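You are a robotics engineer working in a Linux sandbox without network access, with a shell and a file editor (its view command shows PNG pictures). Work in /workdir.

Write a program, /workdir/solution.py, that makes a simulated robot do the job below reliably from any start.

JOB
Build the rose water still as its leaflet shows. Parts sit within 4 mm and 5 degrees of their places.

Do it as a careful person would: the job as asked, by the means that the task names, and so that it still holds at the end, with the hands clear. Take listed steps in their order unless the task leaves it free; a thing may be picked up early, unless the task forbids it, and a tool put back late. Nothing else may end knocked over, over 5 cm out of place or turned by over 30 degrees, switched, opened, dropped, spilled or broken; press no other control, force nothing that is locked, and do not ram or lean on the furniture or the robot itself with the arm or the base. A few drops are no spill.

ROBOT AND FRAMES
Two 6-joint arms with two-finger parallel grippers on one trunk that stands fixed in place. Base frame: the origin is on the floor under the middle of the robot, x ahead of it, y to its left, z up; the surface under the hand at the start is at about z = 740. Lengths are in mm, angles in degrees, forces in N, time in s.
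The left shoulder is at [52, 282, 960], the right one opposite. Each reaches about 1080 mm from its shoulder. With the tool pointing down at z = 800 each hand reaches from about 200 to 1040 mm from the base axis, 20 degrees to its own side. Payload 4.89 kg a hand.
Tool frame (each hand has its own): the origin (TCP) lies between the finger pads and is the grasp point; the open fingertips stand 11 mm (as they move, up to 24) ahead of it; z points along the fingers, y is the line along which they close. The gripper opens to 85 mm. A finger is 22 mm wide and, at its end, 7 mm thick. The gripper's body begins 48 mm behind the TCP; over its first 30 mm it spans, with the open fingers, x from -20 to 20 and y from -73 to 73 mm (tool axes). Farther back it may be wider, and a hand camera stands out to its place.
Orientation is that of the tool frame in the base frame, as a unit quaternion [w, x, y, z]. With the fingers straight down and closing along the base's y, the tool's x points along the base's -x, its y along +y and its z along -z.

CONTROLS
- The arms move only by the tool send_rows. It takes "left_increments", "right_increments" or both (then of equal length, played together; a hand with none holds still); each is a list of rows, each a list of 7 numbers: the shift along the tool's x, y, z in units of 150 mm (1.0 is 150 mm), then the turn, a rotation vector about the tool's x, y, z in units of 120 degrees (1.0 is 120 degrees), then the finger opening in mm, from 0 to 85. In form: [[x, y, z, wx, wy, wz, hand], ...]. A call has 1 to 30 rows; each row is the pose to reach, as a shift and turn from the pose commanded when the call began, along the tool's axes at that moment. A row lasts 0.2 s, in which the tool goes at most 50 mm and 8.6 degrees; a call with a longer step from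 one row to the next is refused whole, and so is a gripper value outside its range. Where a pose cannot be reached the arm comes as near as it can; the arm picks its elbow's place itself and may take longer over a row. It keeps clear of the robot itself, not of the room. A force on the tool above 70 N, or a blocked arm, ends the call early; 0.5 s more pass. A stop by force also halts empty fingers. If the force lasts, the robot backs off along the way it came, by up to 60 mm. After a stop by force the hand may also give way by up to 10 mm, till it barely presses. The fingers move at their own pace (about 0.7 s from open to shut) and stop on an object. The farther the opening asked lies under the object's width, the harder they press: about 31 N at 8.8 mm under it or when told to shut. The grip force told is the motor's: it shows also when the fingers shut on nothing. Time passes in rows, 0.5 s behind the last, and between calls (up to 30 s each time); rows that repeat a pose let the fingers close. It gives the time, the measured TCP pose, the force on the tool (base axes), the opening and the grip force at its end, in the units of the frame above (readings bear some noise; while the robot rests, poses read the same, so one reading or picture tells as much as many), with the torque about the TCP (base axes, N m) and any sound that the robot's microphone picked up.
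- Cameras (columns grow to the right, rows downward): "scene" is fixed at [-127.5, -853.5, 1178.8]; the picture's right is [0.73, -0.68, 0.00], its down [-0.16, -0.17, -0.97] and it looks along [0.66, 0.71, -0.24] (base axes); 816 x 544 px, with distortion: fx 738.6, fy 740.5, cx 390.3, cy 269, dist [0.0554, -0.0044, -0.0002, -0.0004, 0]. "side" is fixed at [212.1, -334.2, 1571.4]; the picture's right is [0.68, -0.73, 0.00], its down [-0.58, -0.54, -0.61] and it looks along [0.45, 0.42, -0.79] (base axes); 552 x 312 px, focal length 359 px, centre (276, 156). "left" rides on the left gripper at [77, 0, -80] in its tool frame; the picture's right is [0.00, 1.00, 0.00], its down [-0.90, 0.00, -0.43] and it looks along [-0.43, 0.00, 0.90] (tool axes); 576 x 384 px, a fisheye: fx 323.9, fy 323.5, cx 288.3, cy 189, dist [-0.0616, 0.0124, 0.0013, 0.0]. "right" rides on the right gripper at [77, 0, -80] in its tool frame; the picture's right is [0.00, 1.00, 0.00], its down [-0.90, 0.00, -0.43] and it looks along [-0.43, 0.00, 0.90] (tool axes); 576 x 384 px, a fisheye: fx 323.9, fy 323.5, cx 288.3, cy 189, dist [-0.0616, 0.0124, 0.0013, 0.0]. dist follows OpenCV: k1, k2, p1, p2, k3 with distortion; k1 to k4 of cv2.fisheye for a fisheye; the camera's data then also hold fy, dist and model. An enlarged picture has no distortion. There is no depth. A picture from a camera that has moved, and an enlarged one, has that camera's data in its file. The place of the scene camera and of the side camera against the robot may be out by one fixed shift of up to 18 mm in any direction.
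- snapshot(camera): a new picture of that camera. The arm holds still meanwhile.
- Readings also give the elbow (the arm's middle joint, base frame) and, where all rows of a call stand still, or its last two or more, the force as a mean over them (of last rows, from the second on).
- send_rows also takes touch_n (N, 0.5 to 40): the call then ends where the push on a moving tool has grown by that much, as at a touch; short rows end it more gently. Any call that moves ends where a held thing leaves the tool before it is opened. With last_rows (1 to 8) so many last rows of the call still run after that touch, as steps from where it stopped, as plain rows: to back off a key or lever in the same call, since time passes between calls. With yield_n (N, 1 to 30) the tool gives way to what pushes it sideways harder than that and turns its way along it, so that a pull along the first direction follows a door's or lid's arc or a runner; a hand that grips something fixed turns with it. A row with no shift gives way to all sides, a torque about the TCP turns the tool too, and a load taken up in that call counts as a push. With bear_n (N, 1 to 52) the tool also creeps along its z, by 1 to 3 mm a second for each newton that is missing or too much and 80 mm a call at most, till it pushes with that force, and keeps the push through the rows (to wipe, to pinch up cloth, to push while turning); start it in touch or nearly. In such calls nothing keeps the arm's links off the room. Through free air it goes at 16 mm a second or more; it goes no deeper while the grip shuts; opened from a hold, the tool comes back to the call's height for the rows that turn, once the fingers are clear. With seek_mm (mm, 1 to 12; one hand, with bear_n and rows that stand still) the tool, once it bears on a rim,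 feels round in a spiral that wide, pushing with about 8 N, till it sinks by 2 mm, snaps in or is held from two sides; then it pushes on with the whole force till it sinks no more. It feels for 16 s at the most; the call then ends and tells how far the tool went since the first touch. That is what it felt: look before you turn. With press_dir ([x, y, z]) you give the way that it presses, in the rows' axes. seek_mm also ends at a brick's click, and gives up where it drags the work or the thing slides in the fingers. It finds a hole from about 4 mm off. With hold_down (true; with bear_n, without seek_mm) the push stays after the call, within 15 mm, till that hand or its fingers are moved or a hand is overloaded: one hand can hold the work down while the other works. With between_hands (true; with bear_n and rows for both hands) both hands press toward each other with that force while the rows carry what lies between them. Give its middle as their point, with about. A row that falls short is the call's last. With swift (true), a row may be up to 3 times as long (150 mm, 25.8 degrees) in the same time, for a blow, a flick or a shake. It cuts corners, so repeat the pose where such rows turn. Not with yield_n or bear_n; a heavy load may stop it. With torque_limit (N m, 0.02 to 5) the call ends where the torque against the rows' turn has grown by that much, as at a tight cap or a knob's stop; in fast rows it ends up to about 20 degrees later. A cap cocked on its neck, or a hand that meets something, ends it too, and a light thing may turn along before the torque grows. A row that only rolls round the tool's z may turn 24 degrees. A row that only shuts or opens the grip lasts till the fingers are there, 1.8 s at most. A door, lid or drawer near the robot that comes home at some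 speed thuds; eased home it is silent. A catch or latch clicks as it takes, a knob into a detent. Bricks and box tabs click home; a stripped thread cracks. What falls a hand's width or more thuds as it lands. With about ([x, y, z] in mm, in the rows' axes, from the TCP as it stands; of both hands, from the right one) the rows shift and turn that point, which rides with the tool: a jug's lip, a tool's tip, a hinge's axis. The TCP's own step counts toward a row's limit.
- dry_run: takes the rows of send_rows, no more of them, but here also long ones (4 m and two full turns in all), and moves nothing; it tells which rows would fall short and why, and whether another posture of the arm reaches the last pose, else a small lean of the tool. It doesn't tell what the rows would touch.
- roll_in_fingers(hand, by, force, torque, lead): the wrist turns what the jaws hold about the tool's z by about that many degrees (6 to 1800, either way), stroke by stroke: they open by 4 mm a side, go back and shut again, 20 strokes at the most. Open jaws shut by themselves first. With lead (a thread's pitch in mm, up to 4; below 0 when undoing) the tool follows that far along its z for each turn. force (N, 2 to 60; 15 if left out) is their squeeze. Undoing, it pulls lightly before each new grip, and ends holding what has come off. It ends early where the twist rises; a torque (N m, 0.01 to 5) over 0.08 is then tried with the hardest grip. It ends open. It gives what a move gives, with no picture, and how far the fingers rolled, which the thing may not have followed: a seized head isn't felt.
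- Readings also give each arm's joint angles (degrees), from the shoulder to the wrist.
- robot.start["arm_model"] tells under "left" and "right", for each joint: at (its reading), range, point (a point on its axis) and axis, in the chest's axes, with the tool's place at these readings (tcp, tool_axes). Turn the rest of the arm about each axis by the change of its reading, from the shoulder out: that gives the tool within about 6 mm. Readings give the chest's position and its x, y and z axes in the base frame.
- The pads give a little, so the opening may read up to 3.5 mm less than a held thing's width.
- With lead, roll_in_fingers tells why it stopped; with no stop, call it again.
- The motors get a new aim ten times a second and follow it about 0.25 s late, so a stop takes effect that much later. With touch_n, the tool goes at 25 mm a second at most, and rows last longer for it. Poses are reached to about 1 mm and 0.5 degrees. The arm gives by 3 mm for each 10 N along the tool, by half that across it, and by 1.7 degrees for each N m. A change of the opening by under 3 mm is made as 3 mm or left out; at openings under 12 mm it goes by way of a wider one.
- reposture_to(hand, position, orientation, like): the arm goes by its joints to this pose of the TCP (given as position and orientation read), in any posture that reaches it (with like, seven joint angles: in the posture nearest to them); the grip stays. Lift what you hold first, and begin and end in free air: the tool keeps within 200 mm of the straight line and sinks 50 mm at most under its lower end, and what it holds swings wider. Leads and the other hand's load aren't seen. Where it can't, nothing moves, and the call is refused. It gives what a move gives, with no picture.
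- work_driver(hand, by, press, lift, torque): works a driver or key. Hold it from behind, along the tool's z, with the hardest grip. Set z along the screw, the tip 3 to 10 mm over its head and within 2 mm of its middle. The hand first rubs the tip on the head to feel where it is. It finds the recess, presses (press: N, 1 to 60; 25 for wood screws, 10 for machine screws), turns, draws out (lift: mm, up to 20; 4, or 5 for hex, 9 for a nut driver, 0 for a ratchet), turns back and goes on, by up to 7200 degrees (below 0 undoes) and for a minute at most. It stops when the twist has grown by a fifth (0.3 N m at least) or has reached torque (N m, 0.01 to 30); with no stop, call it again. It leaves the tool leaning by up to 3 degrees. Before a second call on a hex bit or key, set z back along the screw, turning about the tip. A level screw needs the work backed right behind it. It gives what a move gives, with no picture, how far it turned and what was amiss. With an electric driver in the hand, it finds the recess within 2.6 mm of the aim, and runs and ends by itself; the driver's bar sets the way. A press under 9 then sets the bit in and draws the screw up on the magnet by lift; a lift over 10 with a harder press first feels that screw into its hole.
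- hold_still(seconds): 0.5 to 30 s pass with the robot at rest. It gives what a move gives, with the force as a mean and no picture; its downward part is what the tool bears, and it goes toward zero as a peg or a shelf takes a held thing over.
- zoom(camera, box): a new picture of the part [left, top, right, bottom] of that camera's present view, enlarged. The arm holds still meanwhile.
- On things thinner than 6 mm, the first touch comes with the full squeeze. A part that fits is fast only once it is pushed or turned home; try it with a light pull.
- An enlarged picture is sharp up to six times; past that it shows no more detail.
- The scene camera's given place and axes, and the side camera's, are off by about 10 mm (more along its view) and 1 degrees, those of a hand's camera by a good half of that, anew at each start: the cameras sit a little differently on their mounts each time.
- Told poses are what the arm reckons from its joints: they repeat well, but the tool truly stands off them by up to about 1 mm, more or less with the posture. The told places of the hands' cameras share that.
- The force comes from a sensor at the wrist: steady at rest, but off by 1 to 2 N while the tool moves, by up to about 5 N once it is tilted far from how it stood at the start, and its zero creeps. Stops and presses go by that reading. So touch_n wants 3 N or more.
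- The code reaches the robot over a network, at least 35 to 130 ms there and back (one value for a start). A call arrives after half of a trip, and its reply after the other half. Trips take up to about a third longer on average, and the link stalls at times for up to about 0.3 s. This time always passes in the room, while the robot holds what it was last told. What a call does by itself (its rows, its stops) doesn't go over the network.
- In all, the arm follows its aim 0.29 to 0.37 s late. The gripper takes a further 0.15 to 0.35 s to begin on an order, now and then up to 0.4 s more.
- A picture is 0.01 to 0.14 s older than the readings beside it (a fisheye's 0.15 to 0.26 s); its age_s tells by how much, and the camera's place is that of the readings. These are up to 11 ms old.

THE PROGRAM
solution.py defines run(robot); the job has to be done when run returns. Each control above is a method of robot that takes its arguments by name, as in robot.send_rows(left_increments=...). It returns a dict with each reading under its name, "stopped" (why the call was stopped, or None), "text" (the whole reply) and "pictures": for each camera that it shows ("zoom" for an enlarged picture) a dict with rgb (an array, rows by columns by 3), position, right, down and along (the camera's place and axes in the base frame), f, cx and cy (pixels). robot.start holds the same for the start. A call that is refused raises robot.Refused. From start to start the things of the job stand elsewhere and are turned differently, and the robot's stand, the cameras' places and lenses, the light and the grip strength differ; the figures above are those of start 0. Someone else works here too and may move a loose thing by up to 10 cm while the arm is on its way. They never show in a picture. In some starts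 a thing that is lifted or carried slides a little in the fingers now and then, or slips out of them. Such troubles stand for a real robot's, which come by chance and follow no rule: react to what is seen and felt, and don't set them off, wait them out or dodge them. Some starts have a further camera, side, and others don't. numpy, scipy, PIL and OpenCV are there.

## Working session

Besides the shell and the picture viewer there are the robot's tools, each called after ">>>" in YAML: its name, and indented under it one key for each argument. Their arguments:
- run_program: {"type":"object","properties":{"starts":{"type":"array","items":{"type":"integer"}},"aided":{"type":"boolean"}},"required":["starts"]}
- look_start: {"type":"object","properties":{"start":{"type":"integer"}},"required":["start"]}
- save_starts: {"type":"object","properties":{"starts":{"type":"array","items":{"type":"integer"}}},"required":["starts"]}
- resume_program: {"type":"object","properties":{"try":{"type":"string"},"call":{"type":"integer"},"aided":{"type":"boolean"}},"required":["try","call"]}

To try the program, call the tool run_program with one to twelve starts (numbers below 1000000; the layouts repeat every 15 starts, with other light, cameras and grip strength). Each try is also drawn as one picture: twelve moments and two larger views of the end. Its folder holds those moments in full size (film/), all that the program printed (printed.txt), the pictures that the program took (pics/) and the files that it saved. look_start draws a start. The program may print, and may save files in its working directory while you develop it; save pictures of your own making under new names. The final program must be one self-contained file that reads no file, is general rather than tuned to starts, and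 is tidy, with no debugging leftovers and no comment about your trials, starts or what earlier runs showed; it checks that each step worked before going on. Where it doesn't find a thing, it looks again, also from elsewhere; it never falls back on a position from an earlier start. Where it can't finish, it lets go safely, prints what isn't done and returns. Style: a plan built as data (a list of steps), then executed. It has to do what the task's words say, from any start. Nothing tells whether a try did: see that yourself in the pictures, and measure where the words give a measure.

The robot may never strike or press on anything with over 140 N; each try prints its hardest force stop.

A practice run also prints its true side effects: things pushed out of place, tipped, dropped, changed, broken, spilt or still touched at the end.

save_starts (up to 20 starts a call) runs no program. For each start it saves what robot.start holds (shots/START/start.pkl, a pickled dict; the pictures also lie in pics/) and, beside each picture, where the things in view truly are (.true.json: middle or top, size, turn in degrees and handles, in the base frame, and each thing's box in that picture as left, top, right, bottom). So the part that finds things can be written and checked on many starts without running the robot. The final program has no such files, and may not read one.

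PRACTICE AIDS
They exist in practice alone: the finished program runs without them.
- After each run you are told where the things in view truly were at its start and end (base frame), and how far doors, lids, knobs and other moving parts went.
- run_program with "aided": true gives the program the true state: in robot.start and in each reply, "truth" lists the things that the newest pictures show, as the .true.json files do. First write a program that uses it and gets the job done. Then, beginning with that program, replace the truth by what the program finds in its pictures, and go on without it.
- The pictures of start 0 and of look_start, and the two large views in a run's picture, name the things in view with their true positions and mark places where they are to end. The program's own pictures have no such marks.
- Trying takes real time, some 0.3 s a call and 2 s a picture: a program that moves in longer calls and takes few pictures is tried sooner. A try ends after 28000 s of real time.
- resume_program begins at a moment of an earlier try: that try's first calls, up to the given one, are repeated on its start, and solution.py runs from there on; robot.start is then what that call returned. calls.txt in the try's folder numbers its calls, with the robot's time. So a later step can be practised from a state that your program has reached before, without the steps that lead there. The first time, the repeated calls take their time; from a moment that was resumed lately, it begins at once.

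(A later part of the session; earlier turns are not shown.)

View /workdir/pics/m1.png

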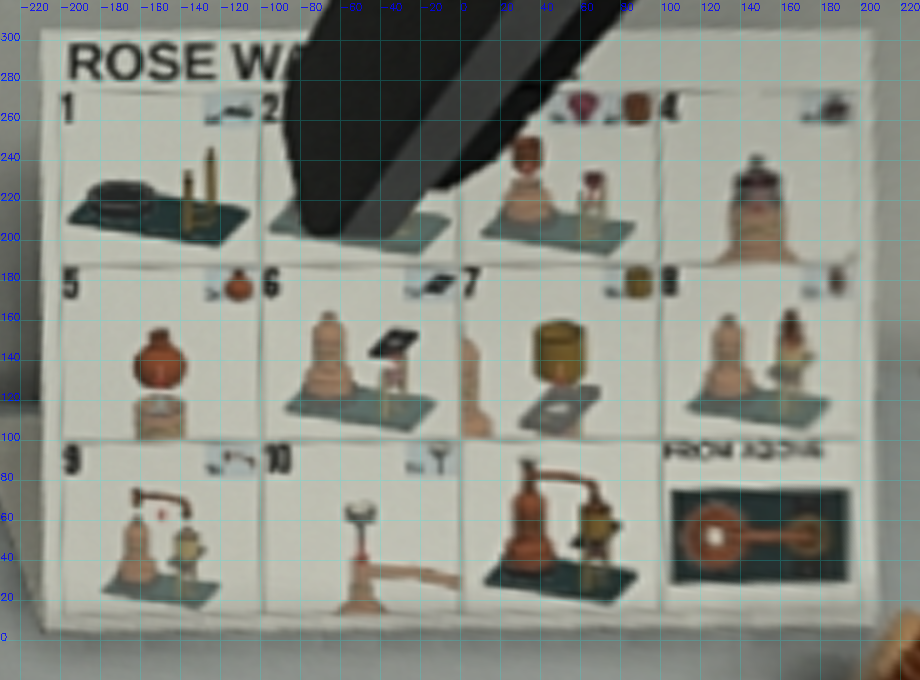

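```bash
cd /workdir && ls -la . src dev runs && cat src/a_head.py src/b_kin.py src/c_arm.py
```

```text
.:
total 52
drwxr-xr-x  8 agent agent  4096 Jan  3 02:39 .
drwxr-xr-x 22 root  root   4096 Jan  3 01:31 ..
drwxr-xr-x  2 agent agent  4096 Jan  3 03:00 dev
drwxr-xr-x  2 agent agent  4096 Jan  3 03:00 pics
drwxr-xr-x 17 agent agent  4096 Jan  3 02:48 runs
drwxr-xr-x 17 agent agent  4096 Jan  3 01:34 shots
-rw-r--r--  1 agent agent 11000 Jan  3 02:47 solution.py
drwxr-xr-x  2 agent agent  4096 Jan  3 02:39 src
drwxr-xr-x  3 agent agent  4096 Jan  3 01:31 start0
-rw-r--r--  1 agent agent  1552 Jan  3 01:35 tools_truth.py

dev:
total 64
drwxr-xr-x 2 agent agent 4096 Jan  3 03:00 .
drwxr-xr-x 8 agent agent 4096 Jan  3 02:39 ..
-rw-r--r-- 1 agent agent 2931 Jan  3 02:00 ba.py
-rw-r--r-- 1 agent agent 3165 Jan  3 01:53 collect1.py
-rw-r--r-- 1 agent agent 4787 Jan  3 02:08 collect2.py
-rw-r--r-- 1 agent agent 1228 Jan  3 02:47 collect3.py
-rw-r--r-- 1 agent agent 2397 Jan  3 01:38 ex1.py
-rw-r--r-- 1 agent agent 2468 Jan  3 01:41 ex2.py
-rw-r--r-- 1 agent agent  658 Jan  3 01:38 kin0.py
-rw-r--r-- 1 agent agent 2665 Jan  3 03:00 leaf.py
-rw-r--r-- 1 agent agent  753 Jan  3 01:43 mont.py
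-rw-r--r-- 1 agent agent 2700 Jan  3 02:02 prof.py
-rw-r--r-- 1 agent agent 2868 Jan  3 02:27 prof2.py
-rw-r--r-- 1 agent agent  424 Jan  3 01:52 t.py
-rw-r--r-- 1 agent agent  575 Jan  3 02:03 xy.pkl

runs:
total 68
drwxr-xr-x 17 agent agent 4096 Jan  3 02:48 .
drwxr-xr-x  8 agent agent 4096 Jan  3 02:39 ..
drwxr-xr-x  4 agent agent 4096 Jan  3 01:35 002_start4
drwxr-xr-x  4 agent agent 4096 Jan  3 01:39 003_start0
drwxr-xr-x  4 agent agent 4096 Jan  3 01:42 004_start0
drwxr-xr-x  4 agent agent 4096 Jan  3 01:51 005_start1
drwxr-xr-x  4 agent agent 4096 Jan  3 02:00 006_start2
drwxr-xr-x  4 agent agent 4096 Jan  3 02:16 007_start11
drwxr-xr-x  4 agent agent 4096 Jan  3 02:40 008_start15
drwxr-xr-x  4 agent agent 4096 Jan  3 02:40 008_start16
drwxr-xr-x  4 agent agent 4096 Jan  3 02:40 008_start17
drwxr-xr-x  4 agent agent 4096 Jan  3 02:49 009_start15
drwxr-xr-x  4 agent agent 4096 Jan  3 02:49 009_start16
drwxr-xr-x  4 agent agent 4096 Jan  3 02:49 009_start21
drwxr-xr-x  4 agent agent 4096 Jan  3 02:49 009_start22
drwxr-xr-x  4 agent agent 4096 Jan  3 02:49 009_start24
drwxr-xr-x  4 agent agent 4096 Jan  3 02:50 009_start25

src:
total 24
drwxr-xr-x 2 agent agent 4096 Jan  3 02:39 .
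drwxr-xr-x 8 agent agent 4096 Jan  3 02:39 ..
-rw-r--r-- 1 agent agent  358 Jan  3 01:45 a_head.py
-rw-r--r-- 1 agent agent 5820 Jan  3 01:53 b_kin.py
-rw-r--r-- 1 agent agent 3594 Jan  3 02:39 c_arm.py
"""Build the rose water still with two arms, guided by the hand cameras.

Lengths are in mm. Angles are in degrees unless a name says otherwise. A pose is a 4 x 4 matrix in the base frame.
"""
import itertools
from collections import namedtuple

import cv2
import numpy as np
from scipy import ndimage, optimize
from scipy.spatial.transform import Rotation


# ---------------------------------------------------------------------------------------------------- poses

UP = np.array([0.0, 0.0, 1.0])


def unit(v):
    v = np.asarray(v, float)
    return v / np.maximum(np.linalg.norm(v, axis=-1, keepdims=True), 1e-9)


def turn(vector):
    """The rotation matrix (or matrices) of a rotation vector in degrees."""
    return Rotation.from_rotvec(np.asarray(vector, float), degrees=True).as_matrix()


def turn_vector(matrix):
    return Rotation.from_matrix(matrix).as_rotvec(degrees=True)


def pose(position=(0, 0, 0), rotation=np.eye(3)):
    """A pose, or a stack of poses where the arguments are stacks."""
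    position, rotation = np.asarray(position, float), np.asarray(rotation, float)
    out = np.zeros(np.broadcast_shapes(position.shape[:-1], rotation.shape[:-2]) + (4, 4))
    out[..., :3, :3], out[..., :3, 3], out[..., 3, 3] = rotation, position, 1
    return out


def spin(angle):
    """The pose (or poses) that turns about z."""
    return pose(rotation=turn(np.multiply.outer(angle, UP)))


def inverse(frame):
    back = np.swapaxes(frame[..., :3, :3], -1, -2)
    return pose(-(back @ frame[..., :3, 3:])[..., 0], back)


def carry(frame, points):
    """Points given in a frame (or in each of a stack of frames), in the frame's parent."""
    return np.asarray(points, float) @ np.swapaxes(frame[..., :3, :3], -1, -2) + frame[..., None, :3, 3]


def shifted(frame, by):
    return pose(frame[..., :3, 3] + by, frame[..., :3, :3])


def frame_from(position, z, y):
    """The pose with this z axis whose y axis is nearest to the one given."""
    z = unit(z)
    x = unit(np.cross(y, z))
    return pose(position, np.stack(np.broadcast_arrays(x, np.cross(z, x), z), axis=-1))


def heading(frame):
    return np.degrees(np.arctan2(frame[1, 0], frame[0, 0]))


def angle_between(a, b):
    return np.degrees(np.arccos(np.clip(np.sum(unit(a) * unit(b), axis=-1), -1, 1)))


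def sweep(start, end, step=12.0, step_angle=4.0, long_way=False):
    """Poses after start up to end: a straight line, a turn about the vertical and the least tilt that remains."""
    x, y, z, w = Rotation.from_matrix(end[:3, :3] @ start[:3, :3].T).as_quat()
    twist = (np.degrees(2 * np.arctan2(z, w)) + 180) % 360 - 180
    if long_way:
        twist -= np.copysign(360, twist)
    tilt = turn_vector(turn(-twist * UP) @ end[:3, :3] @ start[:3, :3].T)
    way = end[:3, 3] - start[:3, 3]
    count = int(np.ceil(max(np.linalg.norm(way) / step, np.hypot(twist, np.linalg.norm(tilt)) / step_angle, 1)))
    share = np.arange(1, count + 1)[:, None] / count
    return pose(start[:3, 3] + share * way, turn(share * twist * UP) @ turn(share * tilt) @ start[:3, :3])


# ---------------------------------------------------------------------------------------------------- the arms

class Linkage:
    """The kinematics of one arm in its elbow-up posture, measured off the robot's own arm model."""

    JOINT_MARGIN = 4.0
    ELBOW_BEND = 12.0, 152.0
    WRIST_LEAN = 25.0, 155.0

    def __init__(self, start, hand):
        model = start["arm_model"][hand]
        point, axis = np.array(model["point"]), np.array(model["axis"])
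        self.side = 1 if hand == "left" else -1
        self.root = point[0] + np.array(start["chest position"])
        self.upper = np.linalg.norm(np.cross(point[3] - point[1], axis[1]))
        self.fore = np.linalg.norm(np.cross(point[4] - point[3], axis[1]))
        self.offset = abs((point[5] - point[0]) @ axis[1])
        self.wrist = abs((point[6] - point[5]) @ axis[5])
        self.reach = abs((np.array(model["tcp"]) - point[5]) @ axis[6])
        self.limits = np.array(model["range"], float)[[0, 1, 3, 4, 5, 6]]
        self.limits[2], self.limits[4] = self.ELBOW_BEND, self.WRIST_LEAN

    def solve(self, tools):
        """For a stack of tool poses: the joint angles, the least room to a joint limit, and the joints' places."""
        x, z = tools[:, :3, 0], tools[:, :3, 2]
        centre = tools[:, :3, 3] - self.reach * z
        way = centre - self.root
        sideways = np.clip(self.offset / np.hypot(way[:, 0], way[:, 1]), -1, 1)
        swing = np.arctan2(way[:, 1], way[:, 0]) + self.side * np.arcsin(sideways)
        ahead = np.stack([np.cos(swing), np.sin(swing), 0 * swing], axis=1)
        across = np.cross(UP, ahead)
        link = unit(np.cross(z, across))
        way = way - self.wrist * link
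        far, high = np.sum(way * ahead, axis=1), way[:, 2]
        cosine = (far ** 2 + high ** 2 - self.upper ** 2 - self.fore ** 2) / (2 * self.upper * self.fore)
        bend = np.arccos(np.clip(cosine, -1, 1))
        lift = np.arctan2(far, high) - np.arctan2(self.fore * np.sin(bend), self.upper + self.fore * np.cos(bend))
        pitch = lift + bend + np.arctan2(link[:, 2], np.sum(link * ahead, axis=1))
        pitch = (pitch + np.radians(77)) % (2 * np.pi) - np.radians(77)
        lean = np.arccos(np.clip(-self.side * np.sum(z * across, axis=1), -1, 1))
        roll = self.side * np.arctan2(np.sum(np.cross(link, x) * z, axis=1), -np.sum(link * x, axis=1))
        angles = np.degrees(np.stack([-self.side * swing, lift, bend, pitch, lean, roll], axis=1))
        room = np.minimum(angles - self.limits[:, 0], self.limits[:, 1] - angles).min(axis=1) - self.JOINT_MARGIN
        elbow = self.root + self.upper * (np.sin(lift)[:, None] * ahead + np.cos(lift)[:, None] * UP)
        knuckle = centre - self.wrist * link
        places = np.stack([elbow, knuckle + self.side * self.offset * across, knuckle, centre], axis=1)
        return angles, room, places

    def follows(self, tools):
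        """Whether the arm can go through these poses one after the other."""
        angles, room, _ = self.solve(tools)
        return room.min() > 0 and (len(tools) < 2 or np.abs(np.diff(angles, axis=0)).max() < 25)


class Arm:
    """Drives one arm and keeps track of its commanded pose."""

    FAST, STEADY, SLOW = (44.0, 8.0), (28.0, 6.0), (10.0, 2.5)

    def __init__(self, robot, hand):
        self.robot, self.hand = robot, hand
        self.linkage = Linkage(robot.start, hand)
        self.reading = robot.start
        self.aim = self.tool
        self.opening = 85.0
        self.mount = np.eye(4)

    @property
    def tool(self):
        w, x, y, z = self.reading[self.hand + "_orientation"]
        return pose(self.reading[self.hand + "_position"], Rotation.from_quat([x, y, z, w]).as_matrix())

    @property
    def width(self):
        return float(np.clip(self.reading[self.hand + "_width"], 0, 85))

    @property
    def force(self):
        return np.array(self.reading[self.hand + "_contact_force"], float)

    def send(self, tools, rest=2, **options):
        """Plays the poses as the rows of one call and tells whether the hand got to the last of them."""
        steps = inverse(self.aim) @ tools
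        rows = np.column_stack([steps[:, :3, 3] / 150, turn_vector(steps[:, :3, :3]) / 120,
                                np.full(len(steps), self.opening)]).tolist()
        self.reading = self.robot.send_rows(**{self.hand + "_increments": rows + rows[-1:] * rest}, **options)
        self.aim = tools[-1]
        if not self.reading["stopped"] and not self.is_at(self.aim, 1.2, 0.7):
            self.reading = self.robot.hold_still(seconds=0.8)
        if self.reading["stopped"] or not self.is_at(self.aim, 2.0, 1.0):
            self.aim = self.tool
            return False
        return True

    def is_at(self, tool, distance, angle):
        error = inverse(tool) @ self.tool
        return np.linalg.norm(error[:3, 3]) < distance and np.linalg.norm(turn_vector(error[:3, :3])) < angle

    def follow(self, tools, pace):
        """Goes along closely spaced poses, starting and ending gently."""
        tools = np.concatenate([self.aim[None], tools])
        steps = inverse(tools[:-1]) @ tools[1:]
        cost = np.maximum(np.linalg.norm(steps[:, :3, 3], axis=1) / pace[0],
                          np.linalg.norm(turn_vector(steps[:, :3, :3]), axis=1) / pace[1])
        done = np.concatenate([[0], np.cumsum(cost + 1e-6)])
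        calls = int(np.ceil(done[-1] / 22))
        for call in range(calls):
            speeds = next(s for s in map(self.ramp, itertools.count(1)) if s.sum() >= done[-1] / calls)
            at = np.interp((call + np.cumsum(speeds) / speeds.sum()) * done[-1] / calls, done, np.arange(len(done)))
            index = np.minimum(at.astype(int), len(steps) - 1)
            share = (at - index)[:, None]
            part = pose(share * steps[index, :3, 3], turn(share * turn_vector(steps[index, :3, :3])))
            if not self.send(tools[index] @ part):
                return False
        return True

    @staticmethod
    def ramp(count):
        rows = np.arange(count)
        return np.minimum(0.3 * (1 + np.minimum(rows, rows[::-1])), 1)

    def glide(self, tool, pace=STEADY):
        return self.follow(sweep(self.aim, tool), pace)

    def feel(self, tool, step=4.0, force=4.0):
        """Goes straight to a pose but stops at a touch; tells whether it got there."""
        tools = sweep(self.aim, tool, step, 2.0)
        return all(self.send(tools[i:i + 28], rest=1, touch_n=force) for i in range(0, len(tools), 28))

    def set_opening(self, opening):
        opening = float(np.clip(opening, 0, 85))
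        if opening != self.opening:
            self.opening = opening
            self.send(self.aim[None], rest=3)
```

```bash
cd /workdir && cat dev/ba.py && cat dev/collect3.py && cat dev/mont.py && ls shots/0 shots/0/pics && cat shots/0/pics/*scene.true.json | head -c 3500
```

```text
import pickle,sys
exec(open('src/a_head.py').read()+open('src/b_kin.py').read())
np.set_printoptions(suppress=True,precision=2,linewidth=200)
def campose(p): 
    R=np.stack([p['right'],p['down'],p['along']],1); u,_,v=np.linalg.svd(R); return pose(p['position'],u@v)
def rays(p,uv,off=0.5):
    x=(uv[:,0]+off-p['cx'])/p['f']; y=(uv[:,1]+off-p['cy'])/p.get('fy',p['f'])
    if p.get('model')=='fisheye':
        td=np.hypot(x,y); t=td.copy(); k=p['dist']
        for _ in range(20): t=td/(1+k[0]*t**2+k[1]*t**4+k[2]*t**6+k[3]*t**8)
        s=np.sin(t)/np.maximum(td,1e-9); return np.stack([x*s,y*s,np.cos(t)],1)
    return unit(np.stack([x,y,np.ones_like(x)],1))
if __name__=='__main__':
  L=pickle.load(open(sys.argv[1],'rb'))
  sift=cv2.SIFT_create(3000,contrastThreshold=0.02,enable_precise_upscale=True); bf=cv2.BFMatcher()
  # zoom vs full consistency
  D=[]
  for l in L:
    if l['name'] not in('still base','swan neck'): continue
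    F=[sift.detectAndCompute(cv2.cvtColor(l[k]['rgb'],cv2.COLOR_RGB2GRAY),None) for k in('full','zoom')]
    m=[a for a,b in bf.knnMatch(F[0][1],F[1][1],2) if a.distance<0.6*b.distance]
    a=rays(l['full'],np.array([F[0][0][x.queryIdx].pt for x in m])); b=rays(l['zoom'],np.array([F[1][0][x.trainIdx].pt for x in m]))
    print('zoom f',l['zoom']['f'],len(m),np.median(a-b,0)*324)
  out={}
  for h in('left','right'):
    V=[l for l in L if l['hand']==h]
    M=np.array([inverse(l['tool'])@campose(l['full']) for l in V]); print(h,'mount told',M[:,:3,3].mean(0),M[:,:3,3].std(0),M[:,:3,2].mean(0)*100,M[:,:3,0].mean(0)*100)
    F=[sift.detectAndCompute(cv2.cvtColor(l['full']['rgb'],cv2.COLOR_RGB2GRAY),None) for l in V]
    Rr=[rays(l['full'],np.array([k.pt for k in f[0]])) for l,f in zip(V,F)]
    C=np.array([campose(l['full']) for l in V])
    I,J,A,B=[],[],[],[]
    for i,j in itertools.combinations(range(len(V)),2):
        if np.linalg.norm(C[i,:3,3]-C[j,:3,3])<40: continue
        for a,b in bf.knnMatch(F[i][1],F[j][1],2):
            if a.distance<0.65*b.distance and np.linalg.norm(Rr[i][a.queryIdx]-Rr[j][a.trainIdx])>0.01: I.append(i);J.append(j);A.append(Rr[i][a.queryIdx]);B.append(Rr[j][a.trainIdx])
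    I,J,A,B=map(np.array,(I,J,A,B))
    def res(x,keep=slice(None)):
        c=C@pose(x[:3],turn(x[3:6])); i,j=I[keep],J[keep]
        a=np.einsum('nij,nj->ni',c[i,:3,:3],A[keep]); b=np.einsum('nij,nj->ni',c[j,:3,:3],B[keep]); t=unit(c[i,:3,3]-c[j,:3,3])
        return 324*np.sum(t*np.cross(a,b),1)/np.sqrt(np.sum(np.cross(t,a)**2,1)+np.sum(np.cross(t,b)**2,1))
    x=np.zeros(6)
    for th in(15,5,2,1):
        keep=np.abs(res(x))<th
        x=optimize.least_squares(res,x,args=(keep,),loss='soft_l1',f_scale=th/4).x
        print(h,keep.sum(),len(keep),x,np.median(np.abs(res(x,keep))))
    out[h]=x
    T=pose(M[:,:3,3].mean(0),M[0,:3,:3])@pose(x[:3],turn(x[3:6])); print('true mount',T[:3,3],T[:3,2]*100,T[:3,0]*100)
  pickle.dump(out,open(sys.argv[1]+'.cal','wb'))

import pickle
def hand_pose(x,y,z,yaw,lean):
    return pose([x,y,z],turn(yaw*UP)@turn([0,180-lean,0]))
SURVEY=[(520,400,1090,0,-20),(780,420,1090,10,0),(680,150,1090,90,0),(560,250,1100,-10,30),(680,330,1090,-90,0),(740,110,1090,-20,5),(500,80,1090,0,-20)]
def run(robot):
    arms={h:Arm(robot,h) for h in('left','right')}
    log=[]
    park=lambda a:hand_pose(450,650*a.linkage.side,1100,0,0)
    print(arms['right'].glide(park(arms['right']),Arm.FAST))
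    for h,a in arms.items():
        s=a.linkage.side
        for x,y,z,yaw,lean in SURVEY:
            T=hand_pose(x,y*s,z,yaw*s,lean)
            assert a.linkage.follows(sweep(a.aim,T))
            ok=a.glide(T,Arm.FAST)
            r=robot.snapshot(camera=h)
            if not ok: print('short',h,x,y,a.tool[:3,3])
            log.append(dict(hand=h,tool=a.tool,aim=a.aim,full=r['pictures'][h],width=a.width,truth=r.get('truth')))
        for w in(50,20):
            a.set_opening(w); r=robot.zoom(camera=h,box=[168,144,408,384])
            log.append(dict(hand=h,tool=a.tool,aim=a.aim,full=r['pictures']['zoom'],width=a.width,truth=r.get('truth'),pads=True))
        a.set_opening(85)
        a.glide(park(a),Arm.FAST)
    pickle.dump(log,open('log.pkl','wb'))
import sys
from PIL import Image, ImageDraw
def mont(files,cols,out,scale=1.0,label=True):
    ims=[Image.open(f).convert('RGB') if isinstance(f,str) else Image.fromarray(f) for f in files]
    if scale!=1: ims=[i.resize((int(i.width*scale),int(i.height*scale)),Image.LANCZOS) for i in ims]
    w=max(i.width for i in ims);h=max(i.height for i in ims)
    W=Image.new('RGB',(w*cols,h*((len(ims)+cols-1)//cols)))
    for k,i in enumerate(ims):
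        W.paste(i,((k%cols)*w,(k//cols)*h))
        if label and isinstance(files[k],str): ImageDraw.Draw(W).text(((k%cols)*w+3,(k//cols)*h+3),files[k].split('/')[-1][:-4],fill='yellow')
    W.save(out)
if __name__=='__main__':
    mont(sys.argv[3:],int(sys.argv[1]),'/workdir/pics/m1.png',float(sys.argv[2]))
shots/0:
pics
start.pkl

shots/0/pics:
000_left.json
000_left.png
000_left.true.json
000_right.json
000_right.png
000_right.true.json
000_scene.json
000_scene.png
000_scene.true.json
000_side.json
000_side.png
000_side.true.json
{"time_s": 0.0, "things": [{"name": "still base", "centre": [747.0, 101.0, 798.0], "size": [250.0, 130.0, 116.0], "yaw": -78.0, "tilt": 0, "foot_top_z": [740.0, 856.0], "box": [303, 273, 455, 357]}, {"name": "boiler", "centre": [559.0, 336.0, 772.0], "size": [86.0, 86.0, 65.0], "yaw": -79.0, "tilt": 0, "foot_top_z": [740.0, 805.0], "box": [196, 290, 244, 334]}, {"name": "column", "centre": [688.0, 404.0, 764.0], "size": [57.0, 57.0, 48.0], "yaw": -94.0, "tilt": 0, "foot_top_z": [740.0, 788.0], "box": [243, 281, 272, 309]}, {"name": "petal basket", "centre": [564.0, 151.0, 765.0], "size": [49.0, 49.0, 50.0], "yaw": 56.0, "tilt": 0, "foot_top_z": [740.0, 790.0], "box": [266, 322, 295, 356]}, {"name": "dome", "centre": [677.0, 301.0, 769.0], "size": [59.0, 59.0, 58.0], "yaw": -76.0, "tilt": 0, "foot_top_z": [740.0, 798.0], "box": [268, 288, 298, 322]}, {"name": "flask", "centre": [903.0, 134.0, 767.0], "size": [40.0, 40.0, 55.0], "yaw": -128.0, "tilt": 0, "foot_top_z": [740.0, 795.0], "box": [414, 287, 434, 317]}, {"name": "funnel", "centre": [629.0, -248.0, 755.0], "size": [34.0, 34.0, 30.0], "yaw": 135.0, "tilt": 0, "foot_top_z": [740.0, 770.0], "box": [474, 388, 499, 415]}, {"name": "cooler shelf", "centre": [629.0, -132.0, 756.0], "size": [54.0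, 120.0, 8.0], "yaw": -107.0, "tilt": 0, "foot_top_z": [752.0, 760.0], "box": [384, 365, 467, 394]}, {"name": "cooler cup", "centre": [542.0, -21.0, 768.0], "size": [57.0, 57.0, 56.0], "yaw": -58.0, "tilt": 0, "foot_top_z": [740.0, 796.0], "box": [314, 342, 352, 387]}, {"name": "cooling coil", "centre": [889.0, -134.0, 804.0], "size": [40.0, 40.0, 84.0], "yaw": -94.0, "tilt": 0, "foot_top_z": [762.0, 846.0], "box": [520, 289, 544, 329]}, {"name": "thermometer", "centre": [822.0, -114.0, 750.0], "size": [32.0, 32.0, 52.0], "yaw": -5.0, "tilt": 71, "foot_top_z": [727.0, 774.0], "box": [486, 339, 514, 359]}, {"name": "swan neck", "centre": [862.0, 370.0, 798.0], "size": [151.0, 21.0, 54.0], "yaw": -105.0, "tilt": 0, "foot_top_z": [771.0, 825.0], "box": [316, 250, 351, 284]}, {"name": "shelf rest", "centre": [629.0, -132.0, 746.0], "size": [44.0, 100.0, 12.0], "yaw": -107.0, "tilt": 0, "foot_top_z": [740.0, 752.0], "box": [394, 379, 455, 399]}, {"name": "neck block", "centre": [858.0, 356.0, 765.0], "size": [200.0, 44.0, 50.0], "yaw": -105.0, "tilt": 0, "foot_top_z": [740.0, 790.0], "box": [309, 265, 366, 304]}, {"name": "coil block", "centre": [887.0, -162.0, 761.0], "size": [110.0, 44.0, 42.0], "yaw": -94.0, "tilt": 0, "foot_top_z": [740.0, 782.0], "box": [510, 322, 579, 366]}, {"name": "tray", "centre": [620.0, -685.0, 754.0], "size": [225.0, 275.0, 28.0], "yaw": -90.0, "tilt": 0, "foot_top_z": [740.0, 768.0], "box": [660, 449, 821, 556]}]}
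```

```bash
cd /workdir && ls runs/009_start15 runs/009_start15/pics runs/009_start15/film; rm -f pics/m1.png; python3 dev/mont.py 3 0.8 $(ls runs/009_start21/pics/*left*.png | head -9)
```

```text
runs/009_start15:
calls.txt
film
film.png
log.pkl
pics
printed.txt
solution.py

runs/009_start15/film:
00_0s.png
01_6s.png
02_13s.png
03_21s.png
04_28s.png
05_34s.png
06_42s.png
07_49s.png
08_57s.png
09_63s.png
10_70s.png
11_75s.png

runs/009_start15/pics:
000_left.json
000_left.png
000_right.json
000_right.png
000_scene.json
000_scene.png
000_side.json
000_side.png
004_left.json
004_left.png
006_left.json
006_left.png
009_left.json
009_left.png
011_left.json
011_left.png
014_left.json
014_left.png
016_left.json
016_left.png
019_left.json
019_left.png
021_zoom.json
021_zoom.png
023_zoom.json
023_zoom.png
029_right.json
029_right.png
031_right.json
031_right.png
034_right.json
034_right.png
036_right.json
036_right.png
039_right.json
039_right.png
041_right.json
041_right.png
044_right.json
044_right.png
046_zoom.json
046_zoom.png
048_zoom.json
048_zoom.png
```

View /workdir/pics/m1.png

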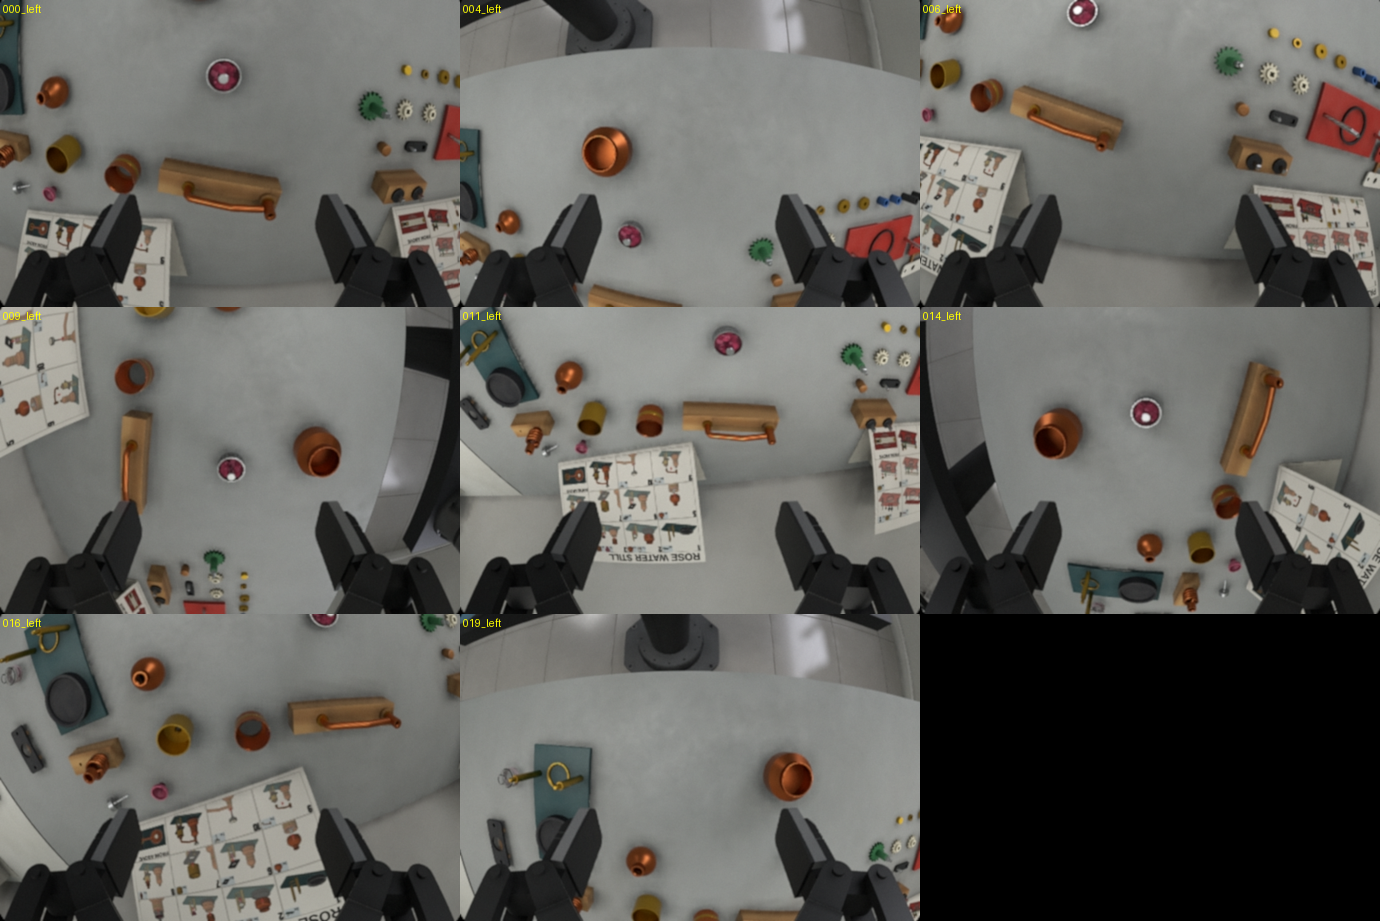

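View /workdir/start0/pics/000_scene.png

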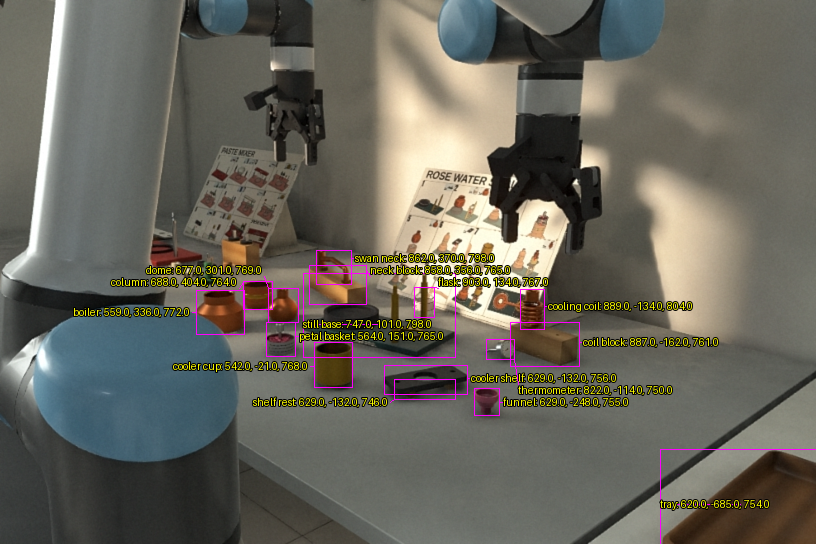

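```bash
cd /workdir && rm -f pics/m1.png; python3 dev/mont.py 4 0.62 $(for i in 0 1 2 3 4 5 6 7 8 9 10 11 12 13 14; do echo shots/$i/pics/000_right.png; done)
```

```text
(no output)
```

View /workdir/pics/m1.png

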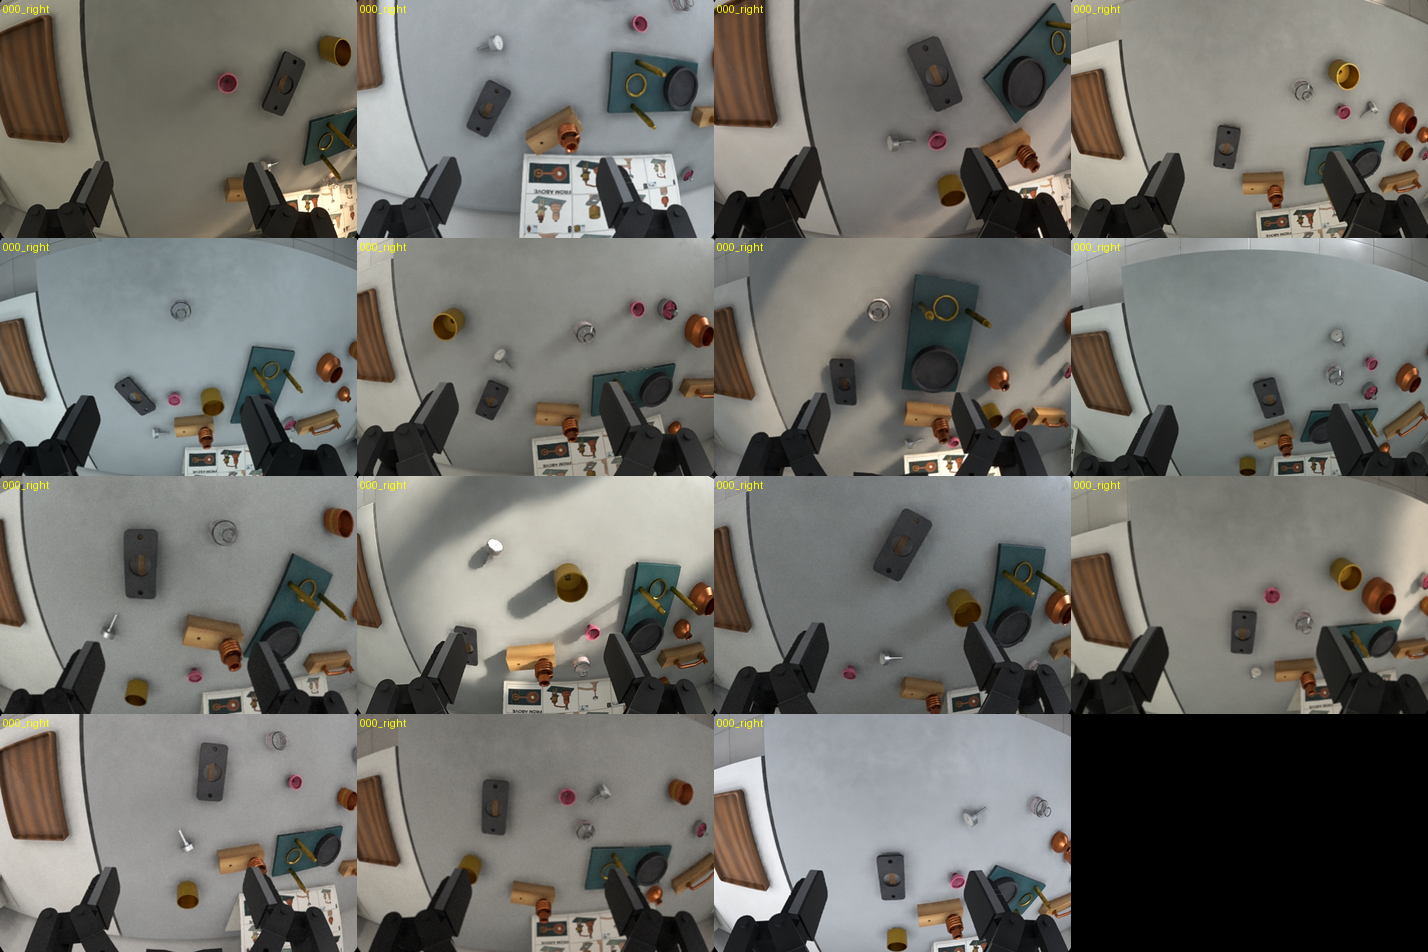

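```bash
cd /workdir && cat tools_truth.py | head -40; python3 - <<'E'
import json,glob,numpy as np
for s in range(15):
    T={}
    for f in glob.glob(f'shots/{s}/pics/*.true.json'):
        for t in json.load(open(f))['things']: T[t['name']]=t
    own={'still base','boiler','column','petal basket','dome','flask','funnel','cooler shelf','cooler cup','cooling coil','thermometer','swan neck','shelf rest','neck block','coil block'}
    oth=[t for n,t in T.items() if n not in own]
    ymax=max(T[n]['centre'][1] for n in own if n in T)
    print(s,len([n for n in own if n in T]),'ymax',ymax,[(t['name'],*[int(v) for v in t['centre'][:2]],int(t['yaw'])) for t in oth if 'leaf' in t['name'] or t['centre'][1]<700 and t['name']!='tray'])
E
```

```text
import json,glob,pickle
import numpy as np
from PIL import Image, ImageDraw
names=['still base','boiler','flask','column','funnel','petal basket','dome','cooler shelf','cooler cup','cooling coil','swan neck','thermometer','still leaflet']
W=Image.new('RGB',(5*360,3*260),'white'); D=ImageDraw.Draw(W)
for s in range(15):
    T={}
    for f in glob.glob(f'shots/{s}/pics/*.true.json'):
        for t in json.load(open(f))['things']: T[t['name']]=t
    d=pickle.load(open(f'shots/{s}/start.pkl','rb'))
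    print(s,'side' in d['pictures'], np.round(d['pictures']['scene']['position']),'z',T['boiler']['foot_top_z'][0],' | '.join('%s %d,%d%s'%(n.split()[-1][:4],*T[n]['centre'][:2],(' y%d'%T[n]['yaw']) if n in('still base','cooler shelf','swan neck','thermometer','still leaflet') else '') for n in names if n in T))
    ox,oy=(s%5)*360+180,(s//5)*260+250
    P=lambda x,y:(ox-y*0.28,oy-(x-300)*0.28)
    D.rectangle([ox-180,oy-250,ox+179,oy+9],outline='black'); D.text((ox-175,oy-245),str(s),fill='black')
    for n,t in T.items():
        c=t['centre'];sx,sy,_=t['size'];a=np.radians(t['yaw'])
        if abs(c[1])>620: continue
        if sx==sy and n!='thermometer':
            p=P(*c[:2]);r=sx*0.14;D.ellipse([p[0]-r,p[1]-r,p[0]+r,p[1]+r],outline='red')
        else:
            D.polygon([P(c[0]+u*sx/2*np.cos(a)-v*sy/2*np.sin(a),c[1]+u*sx/2*np.sin(a)+v*sy/2*np.cos(a)) for u,v in((1,1),(1,-1),(-1,-1),(-1,1))],outline='blue')
        if 'block' not in n and 'rest' not in n: D.text(P(*c[:2]),n.split()[-1][:4],fill='black')
W.save('pics/m1.png')
0 15 ymax 404.0 []
1 15 ymax 401.0 [('still leaflet', 903, -111, -94)]
2 14 ymax 407.0 []
3 14 ymax 537.0 [('drive gear', 815, 695, -90)]
4 13 ymax 429.0 [('drive gear', 765, 595, -90), ('crank handle', 840, 635, -90), ('end cap', 690, 665, -90)]
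5 15 ymax 375.0 [('drive gear', 765, 545, -90)]
6 15 ymax 299.0 []
7 14 ymax 462.0 []
8 15 ymax 489.0 []
9 14 ymax 547.0 []
10 15 ymax 393.0 []
11 14 ymax 448.0 []
12 15 ymax 519.0 [('drive gear', 765, 645, -90)]
13 14 ymax 490.0 [('drive gear', 715, 645, -90), ('crank handle', 790, 685, -90)]
14 14 ymax 321.0 []
```

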